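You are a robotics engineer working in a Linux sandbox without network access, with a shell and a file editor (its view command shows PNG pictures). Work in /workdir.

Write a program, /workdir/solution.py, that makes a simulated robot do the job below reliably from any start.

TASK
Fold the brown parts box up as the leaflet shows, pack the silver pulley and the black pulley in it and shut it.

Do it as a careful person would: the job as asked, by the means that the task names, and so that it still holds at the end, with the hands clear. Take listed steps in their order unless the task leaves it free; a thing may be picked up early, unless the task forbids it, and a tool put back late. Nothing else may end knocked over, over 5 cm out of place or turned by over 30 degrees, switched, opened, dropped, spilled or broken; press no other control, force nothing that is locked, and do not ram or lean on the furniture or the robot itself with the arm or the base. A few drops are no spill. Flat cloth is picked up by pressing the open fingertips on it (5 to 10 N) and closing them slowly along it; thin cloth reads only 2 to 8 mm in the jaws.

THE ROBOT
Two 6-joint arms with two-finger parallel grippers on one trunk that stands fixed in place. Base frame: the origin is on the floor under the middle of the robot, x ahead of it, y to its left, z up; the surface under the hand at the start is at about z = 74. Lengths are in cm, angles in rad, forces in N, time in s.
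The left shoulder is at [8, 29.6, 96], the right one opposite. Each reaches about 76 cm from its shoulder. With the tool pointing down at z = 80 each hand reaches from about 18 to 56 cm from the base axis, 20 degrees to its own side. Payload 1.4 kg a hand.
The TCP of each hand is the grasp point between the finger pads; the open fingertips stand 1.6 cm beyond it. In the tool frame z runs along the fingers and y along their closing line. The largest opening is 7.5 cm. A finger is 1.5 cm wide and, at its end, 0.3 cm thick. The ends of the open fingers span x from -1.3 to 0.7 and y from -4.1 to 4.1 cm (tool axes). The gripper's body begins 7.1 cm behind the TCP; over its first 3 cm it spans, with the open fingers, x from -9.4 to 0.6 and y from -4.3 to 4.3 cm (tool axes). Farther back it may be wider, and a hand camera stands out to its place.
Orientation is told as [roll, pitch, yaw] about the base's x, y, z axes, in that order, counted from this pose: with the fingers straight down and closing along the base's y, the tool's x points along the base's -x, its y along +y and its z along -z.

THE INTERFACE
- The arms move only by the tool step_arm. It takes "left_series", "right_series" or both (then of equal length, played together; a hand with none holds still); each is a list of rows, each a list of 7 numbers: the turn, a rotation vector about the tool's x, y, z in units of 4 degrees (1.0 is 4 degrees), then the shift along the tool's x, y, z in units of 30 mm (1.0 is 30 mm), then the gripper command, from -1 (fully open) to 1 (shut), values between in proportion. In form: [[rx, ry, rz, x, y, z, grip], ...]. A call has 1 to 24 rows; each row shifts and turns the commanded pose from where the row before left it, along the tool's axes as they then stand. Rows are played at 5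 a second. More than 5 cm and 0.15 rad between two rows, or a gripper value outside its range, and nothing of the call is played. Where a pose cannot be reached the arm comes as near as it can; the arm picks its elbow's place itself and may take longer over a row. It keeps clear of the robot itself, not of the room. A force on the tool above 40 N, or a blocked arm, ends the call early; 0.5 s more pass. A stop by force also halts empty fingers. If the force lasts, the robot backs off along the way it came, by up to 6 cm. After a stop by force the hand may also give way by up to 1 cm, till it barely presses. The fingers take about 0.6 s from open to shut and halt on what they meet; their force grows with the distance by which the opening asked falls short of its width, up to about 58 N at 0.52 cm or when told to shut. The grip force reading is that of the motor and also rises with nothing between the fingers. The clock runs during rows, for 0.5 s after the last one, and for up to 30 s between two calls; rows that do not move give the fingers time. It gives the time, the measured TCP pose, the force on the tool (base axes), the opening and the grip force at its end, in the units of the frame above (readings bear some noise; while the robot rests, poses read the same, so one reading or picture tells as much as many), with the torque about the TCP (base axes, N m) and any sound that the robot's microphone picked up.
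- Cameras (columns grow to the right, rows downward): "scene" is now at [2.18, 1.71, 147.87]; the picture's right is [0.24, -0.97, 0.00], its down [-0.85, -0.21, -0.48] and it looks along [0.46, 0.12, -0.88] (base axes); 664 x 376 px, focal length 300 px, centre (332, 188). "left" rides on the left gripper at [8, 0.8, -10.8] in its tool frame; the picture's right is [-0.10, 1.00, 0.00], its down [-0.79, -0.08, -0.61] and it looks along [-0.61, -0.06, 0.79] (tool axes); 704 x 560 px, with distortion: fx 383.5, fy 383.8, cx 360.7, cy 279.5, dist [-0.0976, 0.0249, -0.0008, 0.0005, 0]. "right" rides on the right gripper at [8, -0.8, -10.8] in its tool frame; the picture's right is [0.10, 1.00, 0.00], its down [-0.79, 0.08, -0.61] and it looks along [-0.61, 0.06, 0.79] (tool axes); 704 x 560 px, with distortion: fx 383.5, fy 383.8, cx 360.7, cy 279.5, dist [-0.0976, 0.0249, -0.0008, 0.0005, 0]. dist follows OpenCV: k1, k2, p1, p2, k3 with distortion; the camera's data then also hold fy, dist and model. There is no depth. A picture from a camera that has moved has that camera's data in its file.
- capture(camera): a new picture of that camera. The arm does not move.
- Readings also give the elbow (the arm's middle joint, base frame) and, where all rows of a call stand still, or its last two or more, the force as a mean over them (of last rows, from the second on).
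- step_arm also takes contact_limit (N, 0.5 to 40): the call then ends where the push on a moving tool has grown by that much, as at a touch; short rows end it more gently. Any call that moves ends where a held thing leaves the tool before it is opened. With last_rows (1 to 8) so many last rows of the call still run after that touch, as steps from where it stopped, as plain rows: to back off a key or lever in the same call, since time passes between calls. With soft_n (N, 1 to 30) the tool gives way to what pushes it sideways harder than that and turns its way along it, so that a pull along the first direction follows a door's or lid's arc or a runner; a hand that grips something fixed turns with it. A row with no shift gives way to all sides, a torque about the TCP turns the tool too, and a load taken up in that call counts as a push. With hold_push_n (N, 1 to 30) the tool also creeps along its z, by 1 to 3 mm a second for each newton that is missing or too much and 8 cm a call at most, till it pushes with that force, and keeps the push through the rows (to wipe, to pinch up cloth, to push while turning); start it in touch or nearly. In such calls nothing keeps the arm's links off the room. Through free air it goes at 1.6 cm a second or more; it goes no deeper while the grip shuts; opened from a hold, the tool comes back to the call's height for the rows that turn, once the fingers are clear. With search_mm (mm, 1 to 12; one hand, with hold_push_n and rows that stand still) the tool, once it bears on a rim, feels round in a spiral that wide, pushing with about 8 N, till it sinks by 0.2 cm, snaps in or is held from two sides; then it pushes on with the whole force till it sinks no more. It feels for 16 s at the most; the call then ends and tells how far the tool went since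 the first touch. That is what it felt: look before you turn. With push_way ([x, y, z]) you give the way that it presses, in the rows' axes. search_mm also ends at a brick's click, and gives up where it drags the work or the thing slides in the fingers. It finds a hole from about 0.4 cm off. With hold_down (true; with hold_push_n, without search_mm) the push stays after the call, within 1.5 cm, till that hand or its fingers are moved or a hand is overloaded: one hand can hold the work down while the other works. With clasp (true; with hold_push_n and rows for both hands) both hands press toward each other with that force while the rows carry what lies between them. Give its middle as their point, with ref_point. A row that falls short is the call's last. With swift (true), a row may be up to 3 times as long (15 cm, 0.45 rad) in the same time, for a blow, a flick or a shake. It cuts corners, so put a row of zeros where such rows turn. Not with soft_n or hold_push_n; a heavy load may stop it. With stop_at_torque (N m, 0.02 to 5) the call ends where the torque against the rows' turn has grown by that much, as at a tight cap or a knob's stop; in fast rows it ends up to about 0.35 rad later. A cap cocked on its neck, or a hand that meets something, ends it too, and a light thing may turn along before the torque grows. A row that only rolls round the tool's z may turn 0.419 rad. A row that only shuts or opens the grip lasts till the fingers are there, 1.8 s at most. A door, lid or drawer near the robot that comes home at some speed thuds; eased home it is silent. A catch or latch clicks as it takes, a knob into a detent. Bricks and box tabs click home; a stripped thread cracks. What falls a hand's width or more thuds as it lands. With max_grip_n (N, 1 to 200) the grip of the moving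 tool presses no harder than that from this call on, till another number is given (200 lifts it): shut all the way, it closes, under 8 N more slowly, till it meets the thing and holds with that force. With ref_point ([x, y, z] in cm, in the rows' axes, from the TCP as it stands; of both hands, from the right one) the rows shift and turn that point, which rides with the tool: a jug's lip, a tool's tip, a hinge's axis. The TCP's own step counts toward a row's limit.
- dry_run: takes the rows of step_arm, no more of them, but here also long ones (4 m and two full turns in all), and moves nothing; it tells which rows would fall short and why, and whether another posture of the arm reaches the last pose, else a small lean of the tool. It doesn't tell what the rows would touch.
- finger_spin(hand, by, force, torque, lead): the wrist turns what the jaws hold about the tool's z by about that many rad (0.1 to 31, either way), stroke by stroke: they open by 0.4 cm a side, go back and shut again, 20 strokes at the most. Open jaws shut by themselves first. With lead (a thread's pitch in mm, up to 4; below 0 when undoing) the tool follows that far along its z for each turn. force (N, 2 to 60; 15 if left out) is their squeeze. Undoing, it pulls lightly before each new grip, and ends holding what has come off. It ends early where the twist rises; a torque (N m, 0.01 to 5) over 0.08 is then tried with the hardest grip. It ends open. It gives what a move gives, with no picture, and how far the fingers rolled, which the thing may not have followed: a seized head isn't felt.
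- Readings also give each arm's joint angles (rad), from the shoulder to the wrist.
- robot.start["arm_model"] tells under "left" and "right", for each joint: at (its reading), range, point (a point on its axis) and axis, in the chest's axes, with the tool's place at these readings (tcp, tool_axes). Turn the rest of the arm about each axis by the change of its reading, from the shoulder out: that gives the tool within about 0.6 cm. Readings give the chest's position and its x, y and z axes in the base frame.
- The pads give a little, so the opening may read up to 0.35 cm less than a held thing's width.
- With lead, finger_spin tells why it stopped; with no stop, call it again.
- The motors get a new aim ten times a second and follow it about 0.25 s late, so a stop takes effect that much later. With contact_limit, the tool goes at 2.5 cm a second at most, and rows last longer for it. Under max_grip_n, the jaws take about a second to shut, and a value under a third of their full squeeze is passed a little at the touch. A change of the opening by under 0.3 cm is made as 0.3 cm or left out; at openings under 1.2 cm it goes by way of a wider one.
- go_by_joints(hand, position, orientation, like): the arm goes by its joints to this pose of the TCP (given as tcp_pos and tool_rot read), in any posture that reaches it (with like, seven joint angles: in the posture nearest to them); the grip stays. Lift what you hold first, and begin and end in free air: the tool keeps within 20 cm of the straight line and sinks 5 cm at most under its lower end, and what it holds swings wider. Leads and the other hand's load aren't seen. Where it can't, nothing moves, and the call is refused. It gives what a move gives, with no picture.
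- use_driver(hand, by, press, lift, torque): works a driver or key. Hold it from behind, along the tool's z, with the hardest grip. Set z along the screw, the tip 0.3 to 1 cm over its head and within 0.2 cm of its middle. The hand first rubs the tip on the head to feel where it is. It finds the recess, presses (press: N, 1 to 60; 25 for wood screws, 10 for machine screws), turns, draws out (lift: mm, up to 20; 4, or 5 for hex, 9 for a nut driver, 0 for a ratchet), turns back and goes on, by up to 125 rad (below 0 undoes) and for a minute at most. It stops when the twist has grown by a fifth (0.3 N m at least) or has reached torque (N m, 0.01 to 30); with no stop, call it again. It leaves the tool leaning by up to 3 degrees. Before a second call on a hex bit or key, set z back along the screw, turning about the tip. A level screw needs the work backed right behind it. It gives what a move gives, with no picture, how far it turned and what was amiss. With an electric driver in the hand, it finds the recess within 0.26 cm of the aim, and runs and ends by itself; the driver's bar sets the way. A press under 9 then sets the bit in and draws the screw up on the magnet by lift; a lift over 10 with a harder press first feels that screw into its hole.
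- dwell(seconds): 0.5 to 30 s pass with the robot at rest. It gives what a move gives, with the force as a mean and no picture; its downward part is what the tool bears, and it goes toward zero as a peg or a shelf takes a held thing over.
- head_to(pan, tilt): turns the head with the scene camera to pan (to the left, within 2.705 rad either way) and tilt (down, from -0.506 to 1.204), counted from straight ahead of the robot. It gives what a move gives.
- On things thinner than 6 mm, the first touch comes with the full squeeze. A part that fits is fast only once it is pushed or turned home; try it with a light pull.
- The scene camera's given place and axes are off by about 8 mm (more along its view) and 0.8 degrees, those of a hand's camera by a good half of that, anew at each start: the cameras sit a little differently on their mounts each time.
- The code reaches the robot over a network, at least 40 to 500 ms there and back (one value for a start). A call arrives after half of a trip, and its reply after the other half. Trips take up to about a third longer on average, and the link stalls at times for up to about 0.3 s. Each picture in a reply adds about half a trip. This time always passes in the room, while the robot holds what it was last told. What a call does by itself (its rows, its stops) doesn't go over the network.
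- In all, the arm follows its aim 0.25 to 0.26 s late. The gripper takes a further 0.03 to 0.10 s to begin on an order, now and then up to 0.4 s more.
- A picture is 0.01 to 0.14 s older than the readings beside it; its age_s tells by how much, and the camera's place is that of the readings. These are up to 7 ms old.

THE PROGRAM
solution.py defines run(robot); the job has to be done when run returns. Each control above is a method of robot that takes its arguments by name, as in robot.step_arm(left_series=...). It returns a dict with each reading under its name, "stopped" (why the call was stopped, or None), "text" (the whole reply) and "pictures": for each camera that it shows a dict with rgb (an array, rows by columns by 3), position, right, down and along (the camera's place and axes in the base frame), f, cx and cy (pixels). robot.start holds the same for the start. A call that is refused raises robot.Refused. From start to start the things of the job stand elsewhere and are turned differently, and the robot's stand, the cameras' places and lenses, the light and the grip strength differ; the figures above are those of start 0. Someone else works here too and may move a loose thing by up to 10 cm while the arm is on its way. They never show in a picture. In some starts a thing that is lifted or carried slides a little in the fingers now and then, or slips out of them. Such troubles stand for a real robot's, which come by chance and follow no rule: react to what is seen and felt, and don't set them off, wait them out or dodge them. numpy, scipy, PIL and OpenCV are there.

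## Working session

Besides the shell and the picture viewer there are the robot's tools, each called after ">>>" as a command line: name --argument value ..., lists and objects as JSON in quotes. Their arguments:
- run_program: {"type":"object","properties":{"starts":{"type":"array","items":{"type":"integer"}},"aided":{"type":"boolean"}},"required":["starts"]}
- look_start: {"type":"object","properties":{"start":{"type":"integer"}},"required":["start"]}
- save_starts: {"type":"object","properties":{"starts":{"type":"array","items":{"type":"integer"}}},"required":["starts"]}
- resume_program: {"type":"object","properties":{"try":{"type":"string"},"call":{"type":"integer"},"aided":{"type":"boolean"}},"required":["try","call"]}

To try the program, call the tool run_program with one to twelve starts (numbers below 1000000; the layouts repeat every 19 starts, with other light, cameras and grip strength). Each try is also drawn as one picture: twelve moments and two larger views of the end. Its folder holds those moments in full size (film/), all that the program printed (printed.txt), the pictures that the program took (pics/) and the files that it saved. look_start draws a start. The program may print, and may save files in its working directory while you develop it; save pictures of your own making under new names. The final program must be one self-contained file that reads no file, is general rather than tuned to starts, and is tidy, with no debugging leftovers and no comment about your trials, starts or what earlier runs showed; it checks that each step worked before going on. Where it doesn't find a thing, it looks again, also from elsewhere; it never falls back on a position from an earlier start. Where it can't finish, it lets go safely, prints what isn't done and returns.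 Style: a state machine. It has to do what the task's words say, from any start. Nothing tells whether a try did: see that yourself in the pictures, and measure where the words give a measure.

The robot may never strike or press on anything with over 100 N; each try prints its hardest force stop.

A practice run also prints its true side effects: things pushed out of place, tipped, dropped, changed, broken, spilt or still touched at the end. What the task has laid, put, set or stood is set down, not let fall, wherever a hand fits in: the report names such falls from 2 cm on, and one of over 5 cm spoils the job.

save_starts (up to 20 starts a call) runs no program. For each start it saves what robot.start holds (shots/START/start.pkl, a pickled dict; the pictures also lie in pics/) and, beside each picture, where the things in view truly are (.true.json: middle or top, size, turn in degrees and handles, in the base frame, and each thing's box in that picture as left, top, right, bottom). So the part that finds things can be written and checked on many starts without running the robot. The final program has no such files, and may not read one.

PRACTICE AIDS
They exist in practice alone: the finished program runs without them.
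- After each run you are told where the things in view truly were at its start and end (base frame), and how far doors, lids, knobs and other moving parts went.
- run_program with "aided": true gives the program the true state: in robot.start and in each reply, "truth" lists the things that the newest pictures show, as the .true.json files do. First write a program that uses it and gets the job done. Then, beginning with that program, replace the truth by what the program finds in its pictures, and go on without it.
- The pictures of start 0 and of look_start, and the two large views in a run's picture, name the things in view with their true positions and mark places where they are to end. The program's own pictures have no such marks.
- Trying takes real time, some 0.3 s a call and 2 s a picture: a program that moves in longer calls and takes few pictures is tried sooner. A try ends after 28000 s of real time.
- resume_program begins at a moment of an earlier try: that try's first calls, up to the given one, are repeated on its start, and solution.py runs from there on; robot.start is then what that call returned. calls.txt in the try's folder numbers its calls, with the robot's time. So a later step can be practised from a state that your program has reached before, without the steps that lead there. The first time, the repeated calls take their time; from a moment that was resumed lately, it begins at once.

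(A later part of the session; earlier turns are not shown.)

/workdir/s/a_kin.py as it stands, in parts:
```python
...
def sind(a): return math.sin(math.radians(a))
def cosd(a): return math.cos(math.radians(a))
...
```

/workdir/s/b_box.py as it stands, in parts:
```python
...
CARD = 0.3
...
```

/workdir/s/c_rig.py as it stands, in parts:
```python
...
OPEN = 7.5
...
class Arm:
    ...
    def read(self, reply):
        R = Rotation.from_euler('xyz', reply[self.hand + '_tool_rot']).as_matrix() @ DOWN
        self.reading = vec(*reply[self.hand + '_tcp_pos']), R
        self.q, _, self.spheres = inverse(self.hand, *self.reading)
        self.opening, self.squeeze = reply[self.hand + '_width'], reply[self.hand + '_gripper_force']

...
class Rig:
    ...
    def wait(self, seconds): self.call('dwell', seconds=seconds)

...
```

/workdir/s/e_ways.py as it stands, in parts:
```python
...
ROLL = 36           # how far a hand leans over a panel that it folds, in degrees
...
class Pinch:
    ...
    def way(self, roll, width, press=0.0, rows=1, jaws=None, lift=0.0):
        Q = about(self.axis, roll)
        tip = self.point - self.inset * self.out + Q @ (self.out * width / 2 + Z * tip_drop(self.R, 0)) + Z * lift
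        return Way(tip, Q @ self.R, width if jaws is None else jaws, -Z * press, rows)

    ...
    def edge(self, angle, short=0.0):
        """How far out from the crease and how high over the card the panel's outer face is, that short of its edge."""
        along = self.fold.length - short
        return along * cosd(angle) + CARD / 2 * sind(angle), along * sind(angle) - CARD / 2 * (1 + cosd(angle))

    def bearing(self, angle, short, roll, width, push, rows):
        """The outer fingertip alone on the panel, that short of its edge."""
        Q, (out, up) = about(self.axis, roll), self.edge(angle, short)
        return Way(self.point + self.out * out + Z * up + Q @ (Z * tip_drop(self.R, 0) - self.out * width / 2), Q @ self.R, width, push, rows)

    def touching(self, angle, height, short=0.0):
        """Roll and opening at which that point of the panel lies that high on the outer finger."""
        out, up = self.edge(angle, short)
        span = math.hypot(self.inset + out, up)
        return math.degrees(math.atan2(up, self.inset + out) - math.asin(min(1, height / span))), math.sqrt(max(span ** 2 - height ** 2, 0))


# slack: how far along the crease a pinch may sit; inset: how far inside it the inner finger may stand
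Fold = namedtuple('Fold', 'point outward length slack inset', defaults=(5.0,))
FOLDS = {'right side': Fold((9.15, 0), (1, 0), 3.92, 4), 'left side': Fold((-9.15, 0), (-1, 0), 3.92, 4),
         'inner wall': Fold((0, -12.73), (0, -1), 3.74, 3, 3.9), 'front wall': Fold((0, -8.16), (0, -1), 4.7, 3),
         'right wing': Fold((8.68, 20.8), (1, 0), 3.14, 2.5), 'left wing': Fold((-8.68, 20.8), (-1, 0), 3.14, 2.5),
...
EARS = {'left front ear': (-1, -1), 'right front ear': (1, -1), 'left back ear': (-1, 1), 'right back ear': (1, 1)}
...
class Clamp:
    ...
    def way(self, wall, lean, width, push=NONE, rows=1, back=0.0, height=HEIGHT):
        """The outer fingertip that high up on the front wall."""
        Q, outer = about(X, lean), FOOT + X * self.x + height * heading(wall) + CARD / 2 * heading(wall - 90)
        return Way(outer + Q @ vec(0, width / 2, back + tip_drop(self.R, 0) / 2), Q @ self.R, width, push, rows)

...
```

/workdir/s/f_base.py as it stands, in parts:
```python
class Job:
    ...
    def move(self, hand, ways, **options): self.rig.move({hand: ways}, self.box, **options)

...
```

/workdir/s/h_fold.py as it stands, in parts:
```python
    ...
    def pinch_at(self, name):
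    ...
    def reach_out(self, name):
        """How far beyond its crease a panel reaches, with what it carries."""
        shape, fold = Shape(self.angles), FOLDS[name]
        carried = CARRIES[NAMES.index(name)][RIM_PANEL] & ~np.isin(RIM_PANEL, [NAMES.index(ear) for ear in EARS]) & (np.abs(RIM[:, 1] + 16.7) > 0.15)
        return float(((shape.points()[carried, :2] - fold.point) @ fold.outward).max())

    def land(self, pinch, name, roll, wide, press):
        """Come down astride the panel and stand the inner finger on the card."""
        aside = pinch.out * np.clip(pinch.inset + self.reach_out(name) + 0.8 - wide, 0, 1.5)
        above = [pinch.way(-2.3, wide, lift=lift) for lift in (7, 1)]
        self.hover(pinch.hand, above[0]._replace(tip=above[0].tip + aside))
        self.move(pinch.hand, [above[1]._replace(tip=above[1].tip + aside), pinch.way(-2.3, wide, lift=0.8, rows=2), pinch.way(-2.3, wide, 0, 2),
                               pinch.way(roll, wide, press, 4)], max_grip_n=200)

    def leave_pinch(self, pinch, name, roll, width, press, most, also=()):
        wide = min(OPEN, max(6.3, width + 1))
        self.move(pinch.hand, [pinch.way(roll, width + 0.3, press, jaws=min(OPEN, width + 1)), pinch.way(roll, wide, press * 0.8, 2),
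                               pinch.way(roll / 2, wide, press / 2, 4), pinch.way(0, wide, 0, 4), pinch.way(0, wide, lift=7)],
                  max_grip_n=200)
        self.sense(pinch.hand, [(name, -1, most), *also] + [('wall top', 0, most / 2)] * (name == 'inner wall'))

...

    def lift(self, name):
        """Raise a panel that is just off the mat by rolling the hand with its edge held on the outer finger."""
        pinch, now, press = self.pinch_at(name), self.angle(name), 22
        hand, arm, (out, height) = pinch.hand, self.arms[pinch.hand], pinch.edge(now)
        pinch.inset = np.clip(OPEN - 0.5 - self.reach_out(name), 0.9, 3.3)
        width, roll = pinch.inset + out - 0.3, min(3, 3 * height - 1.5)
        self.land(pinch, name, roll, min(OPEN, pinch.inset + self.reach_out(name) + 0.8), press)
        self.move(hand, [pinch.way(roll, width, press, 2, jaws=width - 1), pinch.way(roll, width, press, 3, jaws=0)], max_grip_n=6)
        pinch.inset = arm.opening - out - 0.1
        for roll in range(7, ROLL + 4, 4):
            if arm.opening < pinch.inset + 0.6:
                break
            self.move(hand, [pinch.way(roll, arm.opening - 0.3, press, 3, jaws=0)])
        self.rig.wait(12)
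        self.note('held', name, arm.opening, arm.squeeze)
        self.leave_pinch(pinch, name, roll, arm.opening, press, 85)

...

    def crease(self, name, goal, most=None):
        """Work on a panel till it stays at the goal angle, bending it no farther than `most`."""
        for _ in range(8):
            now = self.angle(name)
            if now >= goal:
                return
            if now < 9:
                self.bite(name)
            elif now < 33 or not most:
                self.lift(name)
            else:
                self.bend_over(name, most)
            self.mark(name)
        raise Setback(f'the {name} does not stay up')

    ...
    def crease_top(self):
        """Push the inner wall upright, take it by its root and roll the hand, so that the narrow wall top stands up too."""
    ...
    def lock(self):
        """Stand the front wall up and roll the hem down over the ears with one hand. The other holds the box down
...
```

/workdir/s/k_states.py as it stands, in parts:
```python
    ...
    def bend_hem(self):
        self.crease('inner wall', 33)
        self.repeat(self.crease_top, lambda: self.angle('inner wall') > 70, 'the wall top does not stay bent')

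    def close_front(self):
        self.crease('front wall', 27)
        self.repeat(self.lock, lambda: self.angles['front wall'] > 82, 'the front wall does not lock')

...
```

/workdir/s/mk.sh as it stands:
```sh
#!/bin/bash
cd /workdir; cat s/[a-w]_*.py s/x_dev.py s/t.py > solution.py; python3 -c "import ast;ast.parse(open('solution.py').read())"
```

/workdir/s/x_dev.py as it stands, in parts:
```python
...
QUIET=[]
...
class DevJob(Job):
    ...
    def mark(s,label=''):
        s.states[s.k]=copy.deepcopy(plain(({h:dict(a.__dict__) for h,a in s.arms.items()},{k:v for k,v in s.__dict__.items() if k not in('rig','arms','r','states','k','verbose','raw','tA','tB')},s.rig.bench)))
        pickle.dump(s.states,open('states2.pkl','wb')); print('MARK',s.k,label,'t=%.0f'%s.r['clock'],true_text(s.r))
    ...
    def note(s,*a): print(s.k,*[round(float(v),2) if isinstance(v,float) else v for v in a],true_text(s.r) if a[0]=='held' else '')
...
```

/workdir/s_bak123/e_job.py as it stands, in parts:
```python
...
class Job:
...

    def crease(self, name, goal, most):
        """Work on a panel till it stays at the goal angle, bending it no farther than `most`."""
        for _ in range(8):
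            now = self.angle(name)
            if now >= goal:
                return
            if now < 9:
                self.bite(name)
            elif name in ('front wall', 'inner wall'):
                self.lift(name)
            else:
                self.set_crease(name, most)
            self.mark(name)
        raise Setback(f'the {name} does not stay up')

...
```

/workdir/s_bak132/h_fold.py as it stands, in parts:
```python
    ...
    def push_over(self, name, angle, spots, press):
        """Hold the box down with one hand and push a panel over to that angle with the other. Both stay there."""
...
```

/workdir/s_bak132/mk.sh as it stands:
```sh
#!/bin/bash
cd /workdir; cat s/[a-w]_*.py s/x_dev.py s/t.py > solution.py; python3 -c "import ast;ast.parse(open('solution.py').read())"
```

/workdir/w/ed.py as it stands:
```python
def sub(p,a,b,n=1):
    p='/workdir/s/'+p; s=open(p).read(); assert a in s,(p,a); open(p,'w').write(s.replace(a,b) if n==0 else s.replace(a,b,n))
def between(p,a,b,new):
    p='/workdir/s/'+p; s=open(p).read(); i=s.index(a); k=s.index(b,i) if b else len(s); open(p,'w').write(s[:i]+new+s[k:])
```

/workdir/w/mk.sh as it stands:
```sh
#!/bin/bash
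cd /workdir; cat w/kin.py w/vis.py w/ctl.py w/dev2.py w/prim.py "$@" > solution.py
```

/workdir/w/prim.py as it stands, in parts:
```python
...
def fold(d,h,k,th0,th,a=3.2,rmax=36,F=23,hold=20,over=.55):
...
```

```bash
cd /workdir; W=190 w/lg 145 | head -30; cat runs/145_start7/calls.txt | tail -3 | cut -c1-300
```

```text
== /workdir/runs/145_start7
455 pinch inner wall left [ -1.5  -12.73   0.3 ] -12.0 
  see 458 left [-0.01 -1.    0.03] 233/0.39 212/0.67 BAD RFE 97 true 91
  459 l to [ -1.5  -13.18   0.43] err [-0.38  0.46 -0.74] [1.7 0.1 0. ] w7.5/7.5 g0.1 F [ 4. -5. 20.] IW=12 B(42.5,8.8,74.2,3.0,0)
  460 l to [ -1.5  -12.78   0.43] err [-0.33  0.21 -0.68] [ 1.7 -0.3 -0.2] w7.0/0.0 g5.2 F [ 2. -4. 21.] IW=12 B(42.5,8.7,74.2,3.0,0)
  461 l to [ -1.5  -12.84   0.85] err [-0.41  0.47 -0.72] [ 2.2 -0.4 -0.2] w6.7/0.0 g10.0 F [ 0. -3. 22.] WT=4 IW=22 B(42.5,8.7,74.2,3.0,0)
  462 l to [ -1.5  -12.66   1.06] err [-0.48  0.51 -0.75] [ 2.5 -0.  -0.3] w6.6/0.0 g3.9 F [ 1. -4. 20.] WT=7 IW=26 B(42.5,8.7,74.2,3.0,0)
  463 l to [ -1.5  -12.55   1.26] err [-0.53  0.46 -0.77] [ 2.6  0.1 -0.3] w6.4/0.0 g8.9 F [ 2. -3. 22.] WT=9 IW=31 B(42.5,8.7,74.2,3.0,0)
  464 l to [ -1.5  -12.36   1.43] err [-0.53  0.4  -0.76] [ 2.2  0.2 -0.3] w5.9/0.0 g5.1 F [ 1. -3. 20.] WT=11 IW=35 B(42.5,8.9,74.2,3.0,0)
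  465 l to [ -1.5  -12.07   1.54] err [-0.58  0.18 -0.73] [ 1.5  0.3 -0.4] w5.6/0.0 g6.2 F [-1. -4. 21.] WT=13 IW=41 B(42.5,8.9,74.2,3.0,0)
  466 l to [ -1.5  -11.83   1.64] err [-0.57  0.06 -0.69] [ 1.7  0.5 -0.6] w5.2/0.0 g5.4 F [ 0. -3. 19.] WT=12 IW=46 B(42.5,9.1,74.2,3.0,0)
  467 l to [ -1.5  -11.56   1.69] err [-0.56 -0.11 -0.61] [ 1.   0.5 -0.7] w4.8/0.0 g5.0 F [ 1. -4. 17.] WT=10 IW=52 B(42.5,9.2,74.2,3.0,0)
  468 l to [ -1.5  -11.3    1.72] err [-0.43 -0.36 -0.53] [ 0.3  0.2 -0.8] w4.1/0.0 g6.3 F [ 1. -5. 14.] WT=7 IW=54 B(42.5,9.9,74.2,2.0,0)
  469 l to [ -1.5  -10.91   1.61] err [-0.43 -0.56 -0.41] [ 0.   0.  -0.5] w3.5/0.0 g5.4 F [ 2. -5. 13.] WT=4 IW=52 B(42.5,10.6,74.2,2.0,0)
470 held inner wall 3.53 5.7 WT=4 IW=52 B(42.5,10.6,74.2,2.0,0)
  see 473 left [ 0.33 -1.02 -0.21] 215/0.55 249/0.63 IW=-1 WT=23 BAD RFE 98 true 91 BAD WT 23 true 0 BAD IW -1 true 27
471 1168.4 s step_arm
472 1168.5 s capture
473 1168.7 s capture
```

```bash
cd /workdir; python3 - <<'E'
exec(open('/workdir/w/ed.py').read())
sub('e_ways.py',"width if jaws is None else jaws, -Z * press, rows)","width if jaws is None else jaws, press * (0.3 * sind(roll) * self.out - Z), rows)")
E
cat > s/t.py <<'E'
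def run(robot):
    j=DevJob(robot,'144_start7',455); j.verbose=True
    QUIET.extend('LS RS LFE RFE LBE RBE'.split())
    j.lift('inner wall'); j.mark('iw')
    j.crease_top(); j.mark('top')
    j.verbose=False
    j.crease('front wall',27); j.mark('fw')
    j.verbose=True
    j.lock(); j.mark('locked')
E
sh s/mk.sh
```

```text
(no output)
```

>>> resume_program --try "144_start7" --call 455 --aided true

```text
start 7: the program crashed; ended at 1196 s after 31 calls; force stops 0; side effects: pk box inner is still touched; picture: runs/146_start7/film.png
truly, at the start (base frame, cm): brown parts box middle [42.1, 16.7, 74.1], turned 5.0 degrees; silver pulley middle [63.1, -7.9, 75.3], turned -171.0 degrees; brown parts box inside top [42.1, 16.8, 74.3], turned 5.0 degrees; black pulley middle [42.4, -9.2, 75.3], turned -85.0 degrees; brown parts box left back ear middle [30.3, 25.7, 74.1], turned to 0.0 degrees (shut 90.0, open 0.0); brown parts box left side middle [31.1, 15.7, 74.1], turned to 0.0 degrees (shut 90.0, open 0.0); brown parts box back wall middle [41.3, 26.8, 74.1], turned to -0.0 degrees (shut 90.0, open 0.0); brown parts box left lid wing middle [30.3, 35.7, 74.1], turned to 0.0 degrees (shut 90.0, open 0.0); brown parts box lid middle [40.5, 36.3, 74.1], turned to 0.0 degrees (shut 90.0, open 0.0); brown parts box left front ear middle [32.0, 5.5, 74.1], turned to 0.0 degrees (shut 90.0, open 0.0); brown parts box front wall middle [43.0, 6.6, 74.1], turned to -0.0 degrees (shut 90.0, open 0.0); brown parts box right back ear middle [52.3, 27.6, 74.1], turned to 0.0 degrees (shut 90.0, open 0.0); brown parts box wall top middle [43.2, 4.3, 74.1], turned to 0.0 degrees (shut 90.0, open 0.0); brown parts box right side middle [53.2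, 17.6, 74.1], turned to 0.0 degrees (shut 90.0, open 0.0); brown parts box inner wall middle [43.4, 2.1, 74.1], turned to 0.0 degrees (shut 90.0, open 0.0); brown parts box right lid wing middle [50.6, 37.4, 74.1], turned to 0.0 degrees (shut 90.0, open 0.0)
truly, at the end (base frame, cm): brown parts box middle [42.5, 10.7, 74.2], turned 3.0 degrees; silver pulley middle [48.7, -24.8, 75.3], turned 176.0 degrees; brown parts box inside top [42.5, 10.9, 74.3], turned 3.0 degrees; black pulley middle [36.5, -24.9, 75.3], turned -84.0 degrees; brown parts box inner wall middle [43.2, -2.7, 76.0], turned to 61.3 degrees (shut 90.0, open 0.0); brown parts box wall top middle [43.2, -1.7, 74.2], turned to 7.3 degrees (shut 90.0, open 0.0); brown parts box front wall middle [43.0, 0.6, 74.1], turned to -0.0 degrees (shut 90.0, open 0.0); brown parts box left front ear middle [36.2, 2.4, 76.1], turned to 86.4 degrees (shut 90.0, open 0.0); brown parts box right front ear middle [49.6, 3.3, 76.0], turned to 90.7 degrees (shut 90.0, open 0.0); brown parts box left side middle [33.4, 10.3, 76.1], turned to 89.0 degrees (shut 90.0, open 0.0); brown parts box right side middle [51.6, 11.2, 76.1], turned to 92.3 degrees (shut 90.0, open 0.0); brown parts box right back ear middle [49.0, 18.9, 76.0], turned to 88.6 degrees (shut 90.0, open 0.0); brown parts box back wall middle [42.0, 20.8, 74.2], turned to -0.0 degrees (shut 90.0, open 0.0); brown parts box lid middle [41.6, 30.4, 74.1], turned to 0.0 degrees (shut 90.0, open 0.0); brown parts box left lid wing middle [31.4, 30.2, 74.2], turned to 0.1 degrees (shut 90.0, open 0.0)
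truly, parts that move: brown parts box left back ear turns from 90 (shut) to 0 (open) degrees: 0 at the start, 0 to 0 on the way, 0 at the end; brown parts box left side turns from 90 (shut) to 0 (open) degrees: 0 at the start, 0 to 89 on the way, 89 at the end; brown parts box back wall turns from 90 (shut) to 0 (open) degrees: -0 at the start, -0.1 to -0 on the way, -0 at the end; brown parts box left lid wing turns from 90 (shut) to 0 (open) degrees: 0 at the start, 0 to 0.1 on the way, 0.1 at the end; brown parts box lid turns from 90 (shut) to 0 (open) degrees: 0 at the start, 0 to 0.1 on the way, 0 at the end; brown parts box left front ear turns from 90 (shut) to 0 (open) degrees: 0 at the start, 0 to 86.7 on the way, 86.4 at the end; brown parts box front wall turns from 90 (shut) to 0 (open) degrees: -0 at the start, -0.1 to -0 on the way, -0 at the end; brown parts box right back ear turns from 90 (shut) to 0 (open) degrees: 0 at the start, 0 to 89.1 on the way, 88.6 at the end
Traceback (most recent call last):
  File "solution.py", line 1800, in run
    j.crease_top(); j.mark('top')
    ~~~~~~~~~~~~^^
  File "solution.py", line 1430, in crease_top
    self.move(hand, [pinch.way(roll, span, press, 2, jaws=0)] * 2)
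    ~~~~~~~~~^^^^^^^^^^^^^^^^^^^^^^^^^^^^^^^^^^^^^^^^^^^^^^^^^^^^^
  File "solution.py", line 1010, in move
    def move(self, hand, ways, **options): self.rig.move({hand: ways}, self.box, **options)
                                           ~~~~~~~~~~~~~^^^^^^^^^^^^^^^^^^^^^^^^^^^^^^^^^^^
  File "solution.py", line 360, in move
    self.play(tracks, **options)
    ~~~~~~~~~^^^^^^^^^^^^^^^^^^^
  File "solution.py", line 384, in play
    raise Setback(f'the move was cut short ({reply["stopped"] or "out of reach"})')
<run_path>.Setback: the move was cut short (stopped in row 4 (left hand): the arm was blocked (hand on something outside); the commanded pose is now the measured one)
```

```bash
cd /workdir; W=190 w/lg 146 | head -90
```

```text
== /workdir/runs/146_start7
455 pinch inner wall left [ -1.5  -12.73   0.3 ] -12.0 
  see 458 left [-0.07 -1.03  0.02] 234/0.40 205/0.70 BAD RFE 96 true 91
  459 l to [ -1.5  -13.18   0.43] err [-0.22  0.36 -0.58] [ 1.1 -0.5 -0.2] w7.5/7.5 g0.1 F [ 0. -2. 20.] IW=12 B(42.5,8.8,74.2,3.0,0)
  460 l to [ -1.5  -12.78   0.43] err [-0.27  0.24 -0.68] [ 1.7 -0.3 -0.3] w7.0/0.0 g5.9 F [ 2. -4. 21.] IW=12 B(42.5,8.7,74.2,3.0,0)
  461 l to [ -1.5  -12.84   0.85] err [-0.32  0.34 -0.71] [ 2.  -0.5 -0.2] w6.4/0.0 g7.5 F [ 2. -3. 20.] WT=3 IW=21 B(42.5,8.8,74.2,3.0,0)
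  462 l to [ -1.5  -12.52   1.03] err [-0.33  0.05 -0.58] [ 1.  -0.3 -0.3] w5.9/0.0 g7.5 F [ 0. -3. 20.] WT=7 IW=26 B(42.5,8.9,74.2,3.0,0)
  463 l to [ -1.5  -12.19   1.16] err [-0.31 -0.33 -0.51] [ 0.6 -0.2 -0.5] w5.6/0.0 g9.3 F [ 0. -2. 19.] WT=9 IW=30 B(42.5,8.9,74.2,3.0,0)
  464 l to [ -1.5  -11.98   1.3 ] err [-0.46 -0.29 -0.59] [ 0.9  0.  -0.4] w5.5/0.0 g3.8 F [ 2. -5. 19.] WT=12 IW=33 B(42.5,8.9,74.2,3.0,0)
  465 l to [ -1.5  -11.86   1.45] err [-0.5  -0.33 -0.64] [ 0.8  0.1 -0.5] w5.1/0.0 g3.9 F [ 1. -2. 19.] WT=12 IW=37 B(42.5,9.1,74.2,3.0,0)
  466 l to [ -1.5  -11.61   1.52] err [-0.52 -0.54 -0.62] [ 0.5  0.2 -0.7] w4.8/0.0 g3.9 F [ 1. -2. 20.] WT=12 IW=41 B(42.5,9.2,74.2,3.0,0)
  467 l to [ -1.5  -11.37   1.57] err [-0.53 -0.79 -0.63] [-0.1 -0.1 -0.8] w4.1/0.0 g7.5 F [ 2. -2. 17.] WT=9 IW=44 B(42.5,9.5,74.2,3.0,0)
  468 l to [ -1.5  -11.     1.51] err [-0.52 -1.04 -0.44] [-0.1 -0.  -0.8] w4.1/0.0 g4.0 F [ 2. -3. 18.] WT=10 IW=48 B(42.5,9.5,74.2,3.0,0)
  469 l to [ -1.5 -10.9   1.6] err [-0.46 -0.4  -1.05] [ 0.9  0.  -0.5] w1.7/0.0 g0.0 F [ 2. -3. 15.] IW=22 B(42.5,9.9,74.2,2.0,0)
470 held inner wall 0.0 45.2 IW=22 B(42.5,9.8,74.2,2.0,0)
  see 473 left [ 0.2  -1.01 -0.05] 215/0.54 231/0.67 IW=23 WT=-1 BAD RFE 98 true 91
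MARK 473 iw t=1168 IW=22 B(42.5,10.5,74.2,2.0,0)
473 pinch inner wall left [  0.   -12.73   0.3 ] -12.0 
  see 476 left [ 0.32 -0.84 -0.12] 220/0.51 251/0.64 BAD RFE 98 true 91
  477 l to [ -0.   -13.76   0.27] err [-0.35 -0.01 -0.3 ] [-0.2  1.  -0.3] w6.3/6.5 g0.1 F [-3.  4. 15.] IW=22 B(42.5,10.5,74.2,2.0,0)
  478 l to [  0.   -11.71   0.27] err [-0.4  -1.75 -0.61] [-3.6  0.8 -0.4] w2.5/2.4 g16.0 F [-1. -3. 27.] IW=31 B(42.4,11.2,74.2,3.0,0)
  479 l to [  0.   -11.71   0.27] err [-0.42 -1.73 -0.69] [-3.4  0.7 -0.4] w2.5/0.0 g29.6 F [-1. -3. 27.] IW=30 B(42.4,11.2,74.2,3.0,0)
  480 l to [  0.   -11.2    0.36] err [-0.54 -2.06 -0.68] [-3.6  0.4 -0.2] w2.5/0.0 g29.1 F [-1. -4. 28.] IW=35 B(42.4,11.2,74.2,3.0,0)
  481 l to [ -0.   -11.19   0.45] err [-0.59 -2.01 -0.65] [-3.3  0.4 -0.3] w2.5/0.0 g29.1 F [-0. -4. 28.] IW=39 B(42.4,11.2,74.2,3.0,0)
  482 l to [  0.   -11.18   0.53] err [-0.62 -1.92 -0.67] [-3.2  0.5 -0.2] w2.5/0.0 g29.3 F [ 0. -4. 27.] IW=43 B(42.4,11.2,74.2,3.0,0)
  483 l to [  0.   -11.16   0.62] err [-0.64 -1.88 -0.65] [-2.5  0.5 -0.3] w2.5/0.0 g29.3 F [ 2. -6. 28.] IW=46 B(42.4,11.2,74.2,3.0,0)
  484 l to [ -0.   -11.13   0.7 ] err [-0.71 -1.81 -0.63] [-2.6  0.6 -0.3] w2.5/0.0 g29.2 F [-1. -5. 27.] IW=50 B(42.4,11.2,74.2,3.0,0)
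  485 l to [ -0.   -11.1    0.78] err [-0.72 -1.78 -0.64] [-2.2  0.6 -0.3] w2.5/0.0 g28.3 F [ 1. -4. 28.] IW=54 B(42.4,11.2,74.2,3.0,0)
   NOTE 486 stopped in row 4 (left hand): the arm was blocked (hand on something outside); the commanded pose is now the measured one
  486 l to [ -0.   -11.02   0.94] err [ 0.09 -2.76  1.03] [-4.7 -1.  -0.5] w2.1/0.0 g4.9 F [ 2. -1.  5.] WT=7 IW=61 B(42.5,10.7,74.2,3.0,0)
    self.play(tracks, **options)
    ~~~~~~~~~^^^^^^^^^^^^^^^^^^^
  File "solution.py", line 384, in play
    raise Setback(f'the move was cut short ({reply["stopped"] or "out of reach"})')
<run_path>.Setback: the move was cut short (stopped in row 4 (left hand): the arm was blocked (hand on something outside); the commanded pose is now the measured one)
```

```bash
cd /workdir; python3 - <<'E'
exec(open('/workdir/w/ed.py').read())
between('h_fold.py',"    def lift(self, name):","    def crease(self, name",'''    def push_over(self, pinch, now, height, angle, press):
        """Roll and narrow the jaws so that the panel, which touches the outer finger at that height, goes over to the angle."""
        short = pinch.fingertip_short()
        for stage in np.array_split(np.linspace(now + 5, angle, 15), 4):
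            steps = [pinch.touching(at, np.interp(at, (min(now + 30, 90), 120), (height, short))) if at < 120 else pinch.touching(at, 0, short) for at in stage]
            self.move(pinch.hand, [pinch.way(min(roll, ROLL), width, press, 2) for roll, width in steps], max_grip_n=200)
        return min(steps[-1][0], ROLL), steps[-1][1]

    def lift(self, name, angle):
        """Raise a panel that is just off the mat: roll the hand with its edge held on the outer finger, then push it over."""
        pinch, now, press = self.pinch_at(name), self.angle(name), 22
        hand, arm, (out, height) = pinch.hand, self.arms[pinch.hand], pinch.edge(now)
        pinch.inset = np.clip(OPEN - 0.5 - self.reach_out(name), 0.9, 3.3)
        width, roll = pinch.inset + out - 0.3, min(3, 3 * height - 1.5)
        self.land(pinch, name, roll, min(OPEN, pinch.inset + self.reach_out(name) + 0.8), press)
        self.move(hand, [pinch.way(roll, width, press, 2, jaws=width - 1), pinch.way(roll, width, press, 3, jaws=0)], max_grip_n=6)
        pinch.inset, height = arm.opening - out - 0.1, max(0.3, height - arm.opening * sind(roll))
        for roll in (7, 11, 15):
            self.move(hand, [pinch.way(roll, arm.opening - 0.2, press, 3, jaws=0)])
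        now, arm.width = pinch.holding(roll, arm.opening, height), arm.opening
        self.note('holding', now, pinch.inset, height)
        roll, width = self.push_over(pinch, now, max(height, 0.8), angle, press)
        self.rig.wait(12)
        self.note('held', name, arm.opening, arm.squeeze)
        self.leave_pinch(pinch, name, roll, width, press, 0.75 * angle)

    def bend_over(self, name, angle, force=23):
        """Bend a panel that stands well up over to that angle and bear on it there, so that the crease sets."""
        pinch, now, press = self.pinch_at(name), min(self.angle(name), 88), 24
        hand, arm, (out, height) = pinch.hand, self.arms[pinch.hand], pinch.edge(now)
        pinch.inset = min(5.3, 6.8 - out)
        short = pinch.fingertip_short()
        self.land(pinch, name, 3, min(OPEN, pinch.inset + max(out, 0.3) + 1), press)
        roll, width = self.push_over(pinch, now, height - 0.4, min(angle, 140), press)
        if angle > 140 and short < 1:
            self.move(hand, [pinch.bearing(140 + share * (angle - 140), short, roll * (1 - 0.8 * share), width + 0.5 * share, -force * (Z + 0.2 * pinch.out), 3)
                             for share in (0.2, 0.4, 0.6, 0.8, 1, 1)])
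        self.rig.wait(15)
        self.note('held', name, arm.opening, arm.squeeze)
        self.move(hand, [pinch.way(roll, width + 0.3, press, 10)])
        ears = [ear for ear in EARS if 'side' in name and ear.startswith(name[:4]) and short < 1]
        self.angles.update(dict.fromkeys(ears, -22))
        self.leave_pinch(pinch, name, roll, width, press, 0.72 * angle, [(ear, -50, 5) for ear in ears])

''')
sub('h_fold.py',"def crease(self, name, goal, most=None):","def crease(self, name, goal, most):")
sub('h_fold.py',"""            elif now < 33 or not most:
                self.lift(name)""","""            elif now < 33:
                self.lift(name, min(most, 118))""")
sub('e_ways.py',"    def touching(self, angle",'''    def fingertip_short(self):
        """How far short of the edge of a panel that leans over the outer fingertip gets."""
        return max(0.9, self.fold.length - CARD - self.inset * sind(ROLL))

    def holding(self, roll, width, height):
        """The angle of a panel whose edge is held that high on the outer finger; this also tells the true inset."""
        angle = math.degrees(math.asin(min(1, (width * sind(roll) + height * cosd(roll) + CARD) / self.fold.length)))
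        self.inset = np.clip(width * cosd(roll) - height * sind(roll) - self.edge(angle)[0], 0.9, self.inset)
        return angle

    def touching(self, angle''')
sub('e_ways.py',"""# slack: how far along the crease a pinch may sit; inset: how far inside it the inner finger may stand
Fold = namedtuple('Fold', 'point outward length slack inset', defaults=(5.0,))""","""Fold = namedtuple('Fold', 'point outward length slack')     # slack: how far along the crease a pinch may sit""")
sub('e_ways.py',"3.74, 3, 3.9)","3.74, 3)")
sub('k_states.py',"self.crease('inner wall', 33)","self.crease('inner wall', 38, 95)")
sub('k_states.py',"self.crease('front wall', 27)","self.crease('front wall', 27, 62)")
E
cat > s/t.py <<'E'
def run(robot):
    j=DevJob(robot,'144_start7',455); j.verbose=True
    QUIET.extend('LS RS LFE RFE LBE RBE'.split())
    j.lift('inner wall',95); j.mark('iw')
    j.crease_top(); j.mark('top')
    j.crease('front wall',27,62); j.mark('fw')
    j.lock(); j.mark('locked')
E
sh s/mk.sh
```

```text
(no output)
```

>>> resume_program --try "144_start7" --call 455 --aided true

```text
start 7: the program ran to its end; ended at 1373 s after 105 calls; force stops 0; side effects: none; picture: runs/147_start7/film.png
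truly, at the start (base frame, cm): brown parts box middle [42.1, 16.7, 74.1], turned 5.0 degrees; silver pulley middle [63.1, -7.9, 75.3], turned -171.0 degrees; brown parts box inside top [42.1, 16.8, 74.3], turned 5.0 degrees; black pulley middle [42.4, -9.2, 75.3], turned -85.0 degrees; brown parts box left back ear middle [30.3, 25.7, 74.1], turned to 0.0 degrees (shut 90.0, open 0.0); brown parts box left side middle [31.1, 15.7, 74.1], turned to 0.0 degrees (shut 90.0, open 0.0); brown parts box back wall middle [41.3, 26.8, 74.1], turned to -0.0 degrees (shut 90.0, open 0.0); brown parts box left lid wing middle [30.3, 35.7, 74.1], turned to 0.0 degrees (shut 90.0, open 0.0); brown parts box lid middle [40.5, 36.3, 74.1], turned to 0.0 degrees (shut 90.0, open 0.0); brown parts box left front ear middle [32.0, 5.5, 74.1], turned to 0.0 degrees (shut 90.0, open 0.0); brown parts box front wall middle [43.0, 6.6, 74.1], turned to -0.0 degrees (shut 90.0, open 0.0); brown parts box right back ear middle [52.3, 27.6, 74.1], turned to 0.0 degrees (shut 90.0, open 0.0); brown parts box wall top middle [43.2, 4.3, 74.1], turned to 0.0 degrees (shut 90.0, open 0.0); brown parts box right side middle [53.2, 17.6, 74.1], turned to 0.0 degrees (shut 90.0, open 0.0); brown parts box inner wall middle [43.4, 2.1, 74.1], turned to 0.0 degrees (shut 90.0, open 0.0); brown parts box right lid wing middle [50.6, 37.4, 74.1], turned to 0.0 degrees (shut 90.0, open 0.0)
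truly, at the end (base frame, cm): brown parts box middle [42.9, 10.4, 74.2], turned 0.0 degrees; silver pulley middle [48.7, -24.8, 75.3], turned 176.0 degrees; brown parts box inside top [42.9, 10.6, 74.3], turned 0.0 degrees; black pulley middle [36.5, -24.9, 75.3], turned -84.0 degrees; brown parts box left front ear middle [36.2, 2.4, 76.1], turned to 87.1 degrees (shut 90.0, open 0.0); brown parts box inner wall middle [43.0, 1.7, 78.9], turned to 41.9 degrees (shut 90.0, open 0.0); brown parts box wall top middle [43.0, -0.1, 77.6], turned to 54.2 degrees (shut 90.0, open 0.0); brown parts box front wall middle [43.0, 1.0, 75.7], turned to 52.0 degrees (shut 90.0, open 0.0); brown parts box left side middle [33.7, 10.4, 76.1], turned to 89.1 degrees (shut 90.0, open 0.0); brown parts box right front ear middle [49.7, 2.6, 76.1], turned to 89.4 degrees (shut 90.0, open 0.0); brown parts box left back ear middle [35.9, 18.3, 76.1], turned to 88.6 degrees (shut 90.0, open 0.0); brown parts box right side middle [52.1, 10.4, 76.1], turned to 90.0 degrees (shut 90.0, open 0.0); brown parts box back wall middle [42.9, 20.5, 74.2], turned to -0.0 degrees (shut 90.0, open 0.0); brown parts box right back ear middle [49.8, 18.3, 76.1], turned to 88.8 degrees (shut 90.0, open 0.0); brown parts box left lid wing middle [32.7, 30.4, 74.2], turned to 0.1 degrees (shut 90.0, open 0.0); brown parts box lid middle [42.8, 30.1, 74.1], turned to 0.0 degrees (shut 90.0, open 0.0)
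truly, parts that move: brown parts box left back ear turns from 90 (shut) to 0 (open) degrees: 0 at the start, 0 to 88.6 on the way, 88.6 at the end; brown parts box left side turns from 90 (shut) to 0 (open) degrees: 0 at the start, 0 to 89.2 on the way, 89.1 at the end; brown parts box back wall turns from 90 (shut) to 0 (open) degrees: -0 at the start, -0.1 to 1.8 on the way, -0 at the end; brown parts box left lid wing turns from 90 (shut) to 0 (open) degrees: 0 at the start, 0 to 0.1 on the way, 0.1 at the end; brown parts box lid turns from 90 (shut) to 0 (open) degrees: 0 at the start, 0 to 0.1 on the way, 0 at the end; brown parts box left front ear turns from 90 (shut) to 0 (open) degrees: 0 at the start, 0 to 99.7 on the way, 87.1 at the end; brown parts box front wall turns from 90 (shut) to 0 (open) degrees: -0 at the start, -0.1 to 90.6 on the way, 52 at the end; brown parts box right back ear turns from 90 (shut) to 0 (open) degrees: 0 at the start, 0 to 89.1 on the way, 88.8 at the end
```

```bash
cd /workdir; W=170 w/lg 147 | head -110
```

```text
== /workdir/runs/147_start7
455 pinch inner wall left [ -1.5  -12.73   0.3 ] -12.0 
  see 458 left [-0.02 -1.    0.03] 233/0.40 213/0.68 BAD RFE 96 true 91
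  459 l to [ -1.5  -13.18   0.43] err [-0.26  0.35 -0.64] [ 1.5 -0.3 -0. ] w7.5/7.5 g0.1 F [ 3. -4. 20.] IW=12 B(42.5,8.8,74.2,3.0,0)
  460 l to [ -1.5  -12.78   0.43] err [-0.26  0.19 -0.66] [ 1.7 -0.5 -0.2] w7.0/0.0 g5.3 F [ 2. -4. 20.] IW=12 B(42.5,8.7,74.2,3.0,0)
  461 l to [ -1.5  -12.89   0.86] err [-0.38  0.44 -0.76] [ 2.4 -0.4 -0.3] w6.7/0.0 g9.1 F [ 1. -3. 21.] WT=3 IW=21 B(42.5,8.8,74.2,3.0,0)
  462 l to [ -1.5  -12.7    1.06] err [-0.41  0.44 -0.74] [ 2.5 -0.1 -0.3] w6.6/0.0 g3.3 F [ 2. -3. 20.] WT=7 IW=25 B(42.5,8.8,74.2,3.0,0)
  463 l to [ -1.5  -12.59   1.27] err [-0.47  0.4  -0.75] [ 2.3 -0.1 -0.3] w6.3/0.0 g7.6 F [ 2. -2. 21.] WT=9 IW=30 B(42.5,8.8,74.2,3.0,0)
463 holding 38.92 2.97 0.43 
  464 l to [ -1.5  -12.47   1.47] err [-0.48  0.39 -0.72] [ 2.5 -0.1 -0.2] w6.0/5.9 g7.0 F [ 1. -1. 21.] WT=11 IW=38 B(42.5,8.8,74.2,3.0,0)
  465 l to [ -1.5  -12.09   1.72] err [-0.66  0.14 -0.7 ] [ 1.9  0.5 -0.8] w5.4/5.5 g3.7 F [-0. -1. 21.] WT=13 IW=50 B(42.5,8.8,74.2,3.0,0)
  466 l to [ -1.5  -11.73   1.75] err [-0.65 -0.2  -0.62] [ 1.1  0.7 -0.8] w4.9/4.9 g3.5 F [ 0.  1. 21.] WT=11 IW=60 B(42.5,8.8,74.2,3.0,0)
  467 l to [ -1.5  -11.44   1.7 ] err [-0.64 -0.56 -0.55] [ 0.6  0.4 -0.8] w4.5/4.4 g6.6 F [ 2. -1. 18.] WT=7 IW=65 B(42.5,8.9,74.2,3.0,0)
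468 held inner wall 4.46 5.8 WT=7 IW=65 B(42.5,8.9,74.2,3.0,0)
  see 471 left [ 0.13 -1.   -0.07] 208/0.55 257/0.69 IW=18 WT=15 BAD RFE 97 true 91
MARK 471 iw t=1167 IW=36 B(42.5,9.1,74.2,3.0,0)
471 pinch inner wall left [  0.   -12.73   0.3 ] -12.0 
  see 474 left [ 0.04 -1.03 -0.11] 300/0.36 325/0.45 BAD RFE 97 true 91
  475 l to [ -0.   -13.52   0.27] err [-0.28 -0.06 -0.25] [-0.6  1.2  0. ] w5.9/6.0 g0.1 F [ 1. -2. 15.] IW=36 B(42.5,9.1,74.2,3.0,0)
  476 l to [ -0.   -11.71   0.27] err [-0.45 -0.5  -0.72] [-1.9  1.8 -0.1] w2.3/2.4 g2.2 F [-1.  1. 28.] WT=9 IW=63 B(42.6,8.7,74.2,3.0,0)
  477 l to [ -0.   -11.71   0.27] err [-0.45 -0.38 -0.65] [-1.2  1.1 -0.1] w1.5/0.0 g26.4 F [ 1. -3. 28.] WT=12 IW=73 B(42.6,8.6,74.2,3.0,0)
  478 l to [  0.   -11.68   0.39] err [-0.48 -0.32 -0.73] [-0.3  0.5 -0.2] w1.5/0.0 g24.2 F [ 2. -5. 28.] WT=20 IW=69 B(42.6,8.6,74.2,3.0,0)
  479 l to [ -0.   -11.68   0.45] err [-0.64 -0.25 -0.95] [-0.   0.8 -0.3] w1.1/0.0 g21.2 F [ 0. -1. 27.] WT=31 IW=63 B(42.6,8.6,74.2,3.0,0)
  480 l to [ -0.   -11.87   0.48] err [-0.63 -0.36 -0.81] [-0.2  1.  -0.7] w0.6/0.0 g28.0 F [ 1. -3. 27.] WT=34 IW=64 B(42.6,8.6,74.2,3.0,0)
  481 l to [  0.   -12.11   0.49] err [-0.71 -0.05 -0.94] [ 0.9  0.9 -0.6] w0.6/0.0 g27.2 F [ 2. -2. 27.] WT=37 IW=64 B(42.6,8.6,74.2,3.0,0)
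  482 l to [  0.  -12.1   0.5] err [-0.8  -0.   -1.06] [ 1.2  0.9 -0.6] w0.6/0.0 g27.0 F [ 2. -2. 27.] WT=42 IW=64 B(42.6,8.6,74.2,3.0,0)
  483 l to [  0.   -12.1    0.52] err [-0.88  0.04 -1.16] [ 1.6  1.  -0.6] w0.6/0.0 g25.8 F [ 1. -2. 27.] WT=46 IW=64 B(42.6,8.6,74.2,3.0,0)
  484 l to [  0.   -12.07   0.55] err [-0.98 -0.06 -1.07] [ 1.6  1.  -0.8] w0.5/0.0 g23.7 F [ 1. -1. 26.] WT=55 IW=64 B(42.6,8.6,74.2,3.0,0)
  485 l to [ -0.   -12.05   0.56] err [-0.87 -0.28 -0.57] [ 0.9  0.6 -0.9] w0.5/0.0 g27.3 F [-0.  1. 23.] WT=65 IW=62 B(42.6,8.6,74.2,3.0,0)
  486 l to [ -0.   -12.03   0.57] err [-0.72 -0.3  -0.38] [ 0.9  0.4 -0.8] w0.5/0.0 g25.8 F [-0.  0. 20.] WT=74 IW=60 B(42.6,8.6,74.2,3.0,0)
487 held inner wall 0.46 WT=75 IW=59 B(42.6,8.6,74.2,3.0,0)
  488 l to [  0.   -12.15   0.49] err [-0.24 -0.55  0.1 ] [-1.7  0.7 -0.2] w0.4/0.0 g26.3 F [-2.  1.  6.] WT=60 IW=47 B(42.5,8.6,74.2,3.0,0)
  see 491 left [ 0.31 -0.9  -0.24] 266/0.24 407/0.41 IW=52 WT=19 BAD RFE 96 true 91 BAD WT 19 true 43 BAD IW 52 true 41
MARK 491 top t=1215 WT=43 IW=41 B(42.5,9.4,74.2,3.0,0)
491 pinch front wall left [-1.5  -8.16  0.3 ] 0.0 
  see 494 left [ 0.02 -0.76 -0.32] 428/0.22 428/0.44 BAD RFE 96 true 91
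  495 l to [ -1.5  -10.87   1.2 ] err [ 0.16 -0.08  0.18] [-0.6  0.1  0.2] w5.7/5.7 g0.1 F [ 0. -0. -0.] WT=43 IW=41 B(42.5,9.4,74.2,3.0,0)
  496 l to [-1.5  -9.49  0.  ] err [ 0.04 -0.75  0.32] [-1.6 -0.4  0.2] w5.8/5.7 g2.1 F [ 2. -6.  4.] WT=43 IW=41 B(42.5,9.4,74.2,3.0,0)
  497 l to [ -1.5  -10.     0.13] err [-0.03 -0.39 -0.28] [-0.4 -0.7  0.2] w5.7/5.7 g0.0 F [-2. -1. 26.] WT=43 IW=41 B(42.5,9.4,74.1,3.0,0)
  498 l to [ -1.5  -10.     0.13] err [-0.14 -0.68 -0.31] [-1.1 -0.3 -0.1] w2.8/0.0 g20.5 F [ 1. -3. 25.] WT=85 IW=41 B(42.5,9.2,74.2,3.0,0)
  499 l to [-1.5  -8.35  1.04] err [-0.18 -1.78  0.41] [-2.2 -0.1 -0. ] w2.8/0.0 g22.1 F [ 1. -3. 21.] FW=36 WT=91 IW=34 B(42.5,9.2,74.2,3.0,0)
499 held front wall 2.77 FW=36 WT=91 IW=34 B(42.5,9.2,74.2,3.0,0)
  see 502 left [-0.26 -1.11  0.04] 301/0.28 264/0.61 FW=12 BAD FW 12 true 8 BAD RFE 96 true 91 BAD WT 44 true 51 BAD IW 44 true 41
MARK 502 front wall t=1240 FW=8 WT=51 IW=41 B(42.9,10.5,74.2,0.0,0)
502 pinch front wall left [ 0.   -8.16  0.3 ] 0.0 
  see 505 left [ 0.24 -0.78 -0.22] 238/0.44 280/0.58 BAD RFE 97 true 91
  506 l to [ 0.   -9.02  0.34] err [-0.03  0.03 -0.39] [ 1.9 -1.   0.1] w7.4/7.5 g0.2 F [-2. -3. 22.] FW=8 WT=51 IW=41 B(42.9,10.5,74.1,0.0,0)
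  507 l to [-0.   -8.88  0.34] err [-0.05  0.09 -0.39] [ 1.9 -1.   0. ] w6.9/0.0 g5.4 F [ 1. -4. 22.] FW=8 WT=58 IW=41 B(42.9,10.5,74.1,0.0,0)
  508 l to [ 0.   -9.29  0.71] err [-0.07  0.6  -0.44] [ 3.1 -0.8  0. ] w6.6/0.0 g10.6 F [ 0. -1. 21.] FW=16 WT=74 IW=41 B(42.9,10.5,74.1,0.0,0)
  509 l to [-0.   -9.11  0.91] err [-0.09  0.48 -0.43] [ 3.7 -0.7  0. ] w6.5/0.0 g5.2 F [ 3. -3. 22.] FW=22 WT=73 IW=41 B(42.9,10.5,74.1,0.0,0)
  510 l to [-0.   -9.01  1.12] err [-0.1   0.44 -0.4 ] [ 3.  -0.5 -0.1] w6.2/0.0 g6.8 F [ 1. -2. 23.] FW=30 WT=71 IW=41 B(42.9,10.5,74.1,0.0,0)
510 holding 32.51 1.82 0.63 
  511 l to [ 0.   -9.17  1.39] err [-0.2   0.68 -0.45] [ 4.  -0.6 -0.1] w6.1/6.1 g0.5 F [ 2. -1. 24.] FW=39 WT=65 IW=41 B(42.9,10.5,74.1,0.0,0)
  512 l to [-0.   -9.    1.61] err [-0.08  0.64 -0.38] [ 4.2 -0.8  0.4] w6.1/5.9 g0.0 F [-0.  1. 25.] FW=43 WT=63 IW=41 B(42.9,10.5,74.1,0.0,0)
  513 l to [-0.   -8.81  1.81] err [-0.24  0.46 -0.35] [ 3.6 -0.3  0.1] w5.8/5.8 g0.1 F [ 0.  1. 24.] FW=50 WT=66 IW=41 B(42.9,10.5,74.1,0.0,0)
  514 l to [-0.   -8.65  1.94] err [-0.22  0.4  -0.25] [3.2 0.2 0.1] w5.7/5.7 g0.1 F [-0.  1. 22.] FW=54 WT=62 IW=41 B(42.9,10.5,74.1,0.0,0)
515 held front wall 5.74 0.1 FW=54 WT=62 IW=41 B(42.9,10.5,74.1,0.0,0)
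  see 518 left [-0.01 -1.   -0.07] 392/0.31 369/0.54 FW=29 BAD RFE 97 true 91
MARK 518 front wall t=1298 FW=28 IW=41 B(42.9,10.5,74.2,0.0,0)
MARK 518 fw t=1298 FW=28 IW=41 B(42.9,10.5,74.2,0.0,0)
518 clamp right -5 [-0.87  0.   -0.5 ] [ 0.  11.   0.3] [-1.  0.  0.] [ 7.   -7.6   8.32] [-0.   -0.47 -0.88] 
  520 l to [ 0.  11.   5.3] err [ 0.29 -0.04  0.05] [-0.2 -0.3  0.2] w7.5/7.5 g0.0 F [0. 0. 1.] FW=28 IW=41 B(42.9,10.5,74.2,0.0,0)
  521 l to [ 0.  11.   0.3] err [-0.18  0.04 -0.47] [ 0.1 -0.  -0. ] w7.5/7.5 g0.1 F [ 2.  1. 23.] FW=28 IW=41 B(42.9,10.5,74.1,0.0,0)
  see 525 right [-0.02 -1.01 -0.03] 307/0.48 527/0.57 BAD RFE 97 true 91
  526 r to [ -5.   -12.74   5.16] err [-0.26 -0.13  0.06] [-0.3 -0.1  0. ] w7.5/7.5 g0.1 F [ 0. -2.  0.] FW=28 WT=52 IW=41 B(42.9,10.5,74.1,0.0,0)
  527 r to [ -5.   -11.59   4.19] err [-0.03 -0.01 -0.07] [-0.1  0.1  0.1] w7.5/7.5 g0.0 F [-1. -1.  2.] FW=28 WT=52 IW=41 B(42.9,10.5,74.1,0.0,0)
  528 r to [-5.   -8.67  4.27] err [ 0.08 -0.04  0.12] [-0.1 -0.3 -0.1] w7.5/7.5 g0.1 F [-1. -2.  0.] FW=28 WT=52 IW=41 B(42.9,10.5,74.1,0.0,0)
  529 r to [-5.   -7.11  4.12] err [0.38 0.36 0.36] [ 1.4 -0.6 -0.3] w7.5/7.5 g1.7 F [-3. -6. -1.] FW=51 WT=52 IW=41 B(42.9,10.5,74.2,0.0,0)
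  530 r to [-5.   -6.19  3.75] err [0.41 0.35 0.68] [ 1.9 -1.3 -0.4] w7.5/7.5 g1.2 F [-2. -6.  0.] FW=62 WT=52 IW=41 BW=2 B(42.9,10.5,74.4,0.0,2)
  531 r to [-5.   -5.38  3.17] err [0.4  0.11 0.22] [ 1.8 -1.8 -0.4] w7.5/7.5 g1.9 F [-1. -7. -0.] FW=73 WT=52 IW=41 B(42.9,10.5,74.3,0.0,1)
  532 r to [-5.   -4.73  2.81] err [0.34 0.29 0.04] [ 2.3 -2.2 -0.1] w7.5/7.5 g1.9 F [-2. -8.  1.] FW=87 WT=52 IW=41 B(42.9,10.5,74.1,0.0,0)
  533 r to [-5.   -4.12  2.81] err [ 0.31 -0.23 -0.  ] [ 2.1 -2.5 -0.3] w7.5/7.5 g1.7 F [ 1. -5.  2.] FW=88 WT=52 IW=41 B(42.9,10.5,74.1,0.0,0)
  534 r to [-5.   -5.28  5.81] err [-0.02 -0.22  0.1 ] [-0.4 -3.3 -0.8] w7.5/7.5 g1.7 F [ 1. -3.  1.] FW=89 WT=52 IW=41 B(42.8,10.6,74.4,-1.0,2)
  535 r to [-5.   -7.3   4.34] err [-0.36  0.23  0.07] [ 0.7 -2.3 -0. ] w4.0/3.9 g2.2 F [ 1. -3.  1.] FW=88 WT=52 IW=41 B(42.7,10.7,74.2,-1.0,0)
MARK 535 upright t=1329 FW=88 WT=52 IW=41 B(42.7,10.7,74.2,-1.0,0)
  536 r to [-5.   -7.    3.56] err [-0.3   0.33 -0.09] [ 2.5 -1.5  0.4] w3.0/3.2 g1.6 F [ 0. -4.  0.] FW=91 WT=64 IW=47 B(42.7,10.7,74.1,-1.0,0)
  537 r to [-5.   -7.05  3.21] err [-0.37  0.45 -0.14] [ 2.9 -1.   0.5] w2.7/2.7 g2.0 F [-0. -7.  5.] FW=91 WT=73 IW=52 B(42.7,10.7,74.1,-1.0,0)
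   NOTE 538 stopped in row 3 (right hand): the held thing left the tool; the commanded pose is now the measured one
  538 r to [-5.   -7.2   2.91] err [-0.18  0.21 -0.09] [ 2.8 -0.6  0.5] w2.2/2.3 g1.8 F [-0. -1.  1.] FW=89 WT=84 IW=59 B(42.7,10.7,74.1,-1.0,0)
   NOTE 541 stopped in row 3 (right hand): the held thing left the tool; the commanded pose is now the measured one
  541 r to [-5.   -7.45  2.52] err [-0.16  0.16  0.21] [ 2.1 -0.1  0.5] w1.6/1.7 g4.2 F [0. 0. 0.] FW=89 WT=90 IW=69 B(42.7,10.7,74.2,-1.0,0)
  544 r to [-5.   -7.77  2.23] err [-0.17  0.7   0.37] [ 2.7 -0.2  0.7] w1.6/1.1 g13.7 F [-3. -3.  8.] FW=90 WT=89 IW=70 B(42.7,10.7,74.1,-1.0,0)
  545 r to [-5.   -7.84  2.2 ] err [-0.11  0.46  0.27] [ 2.7 -0.1  0.5] w1.6/0.0 g12.4 F [-3. -3. 11.] FW=90 WT=89 IW=70 B(42.7,10.7,74.1,-1.0,0)
MARK 545 clamped t=1342 FW=90 WT=89 IW=70 B(42.7,10.7,74.1,-1.0,0)
  548 l to [ 7.   -7.6   5.72] err [0.26 0.12 0.5 ] [-0.1 -0.4  0.2] w0.0/0.0 g43.4 F [-0. -0. -0.] FW=89 WT=89 IW=70 B(42.7,10.8,74.1,-1.0,0)
  549 l to [ 7.   -7.6   5.72] err [-0.17  0.09 -0.33] [ 0.  -0.1  0. ] w0.0/0.0 g43.4 F [ 1. -0. -0.] FW=89 WT=89 IW=70 B(42.7,10.8,74.1,-1.0,0)
  550 l to [ 7.   -7.6   4.32] err [-0.62  0.13 -0.42] [ 1.   1.  -0.2] w0.0/0.0 g43.6 F [-6.  3.  8.] FW=88 WT=91 IW=68 B(42.7,10.8,74.1,-1.0,0)
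  551 l to [ 7.   -7.6   4.32] err [-0.68  0.15 -0.59] [ 0.9  0.9 -0.2] w0.0/0.0 g44.0 F [ 3.  2. 17.] FW=88 WT=92 IW=68 B(42.7,10.8,74.2,-1.0,0)
  552 l to [ 7.   -7.6   4.32] err [-0.77  0.16 -0.76] [ 1.2  1.1 -0.3] w0.0/0.0 g43.5 F [ 1.  4. 22.] FW=88 WT=92 IW=68 B(42.7,10.8,74.2,-1.0,0)
  553 l to [ 7.   -7.6   4.32] err [-0.96  0.24 -1.  ] [ 1.4  1.6 -0.3] w0.0/0.0 g43.4 F [ 1.  5. 27.] FW=88 WT=92 IW=67 B(42.7,10.8,74.2,-1.0,0)
MARK 554 pressed t=1361 FW=88 WT=92 IW=66 B(42.7,10.7,74.2,-1.0,0)
  556 r to [-5.   -7.84  2.2 ] err [0.6  0.18 0.25] [ 3.  -1.3  0.4] w3.6/3.6 g0.7 F [-1. -2.  3.] FW=86 WT=81 IW=59 B(43.0,10.7,74.1,0.0,0)
  see 560 right [ 0.06 -0.92  0.07] 360/0.45 359/0.63 LS=90 RS=88 FW=45 IW=64 WT=72 BAD LFE 92 true 87 BAD FW 45 true 52 BAD WT 72 true 54 BAD IW 64 true 42
MARK 560 locked t=1372 FW=52 WT=54 IW=42 B(42.9,10.4,74.2,0.0,0)
```

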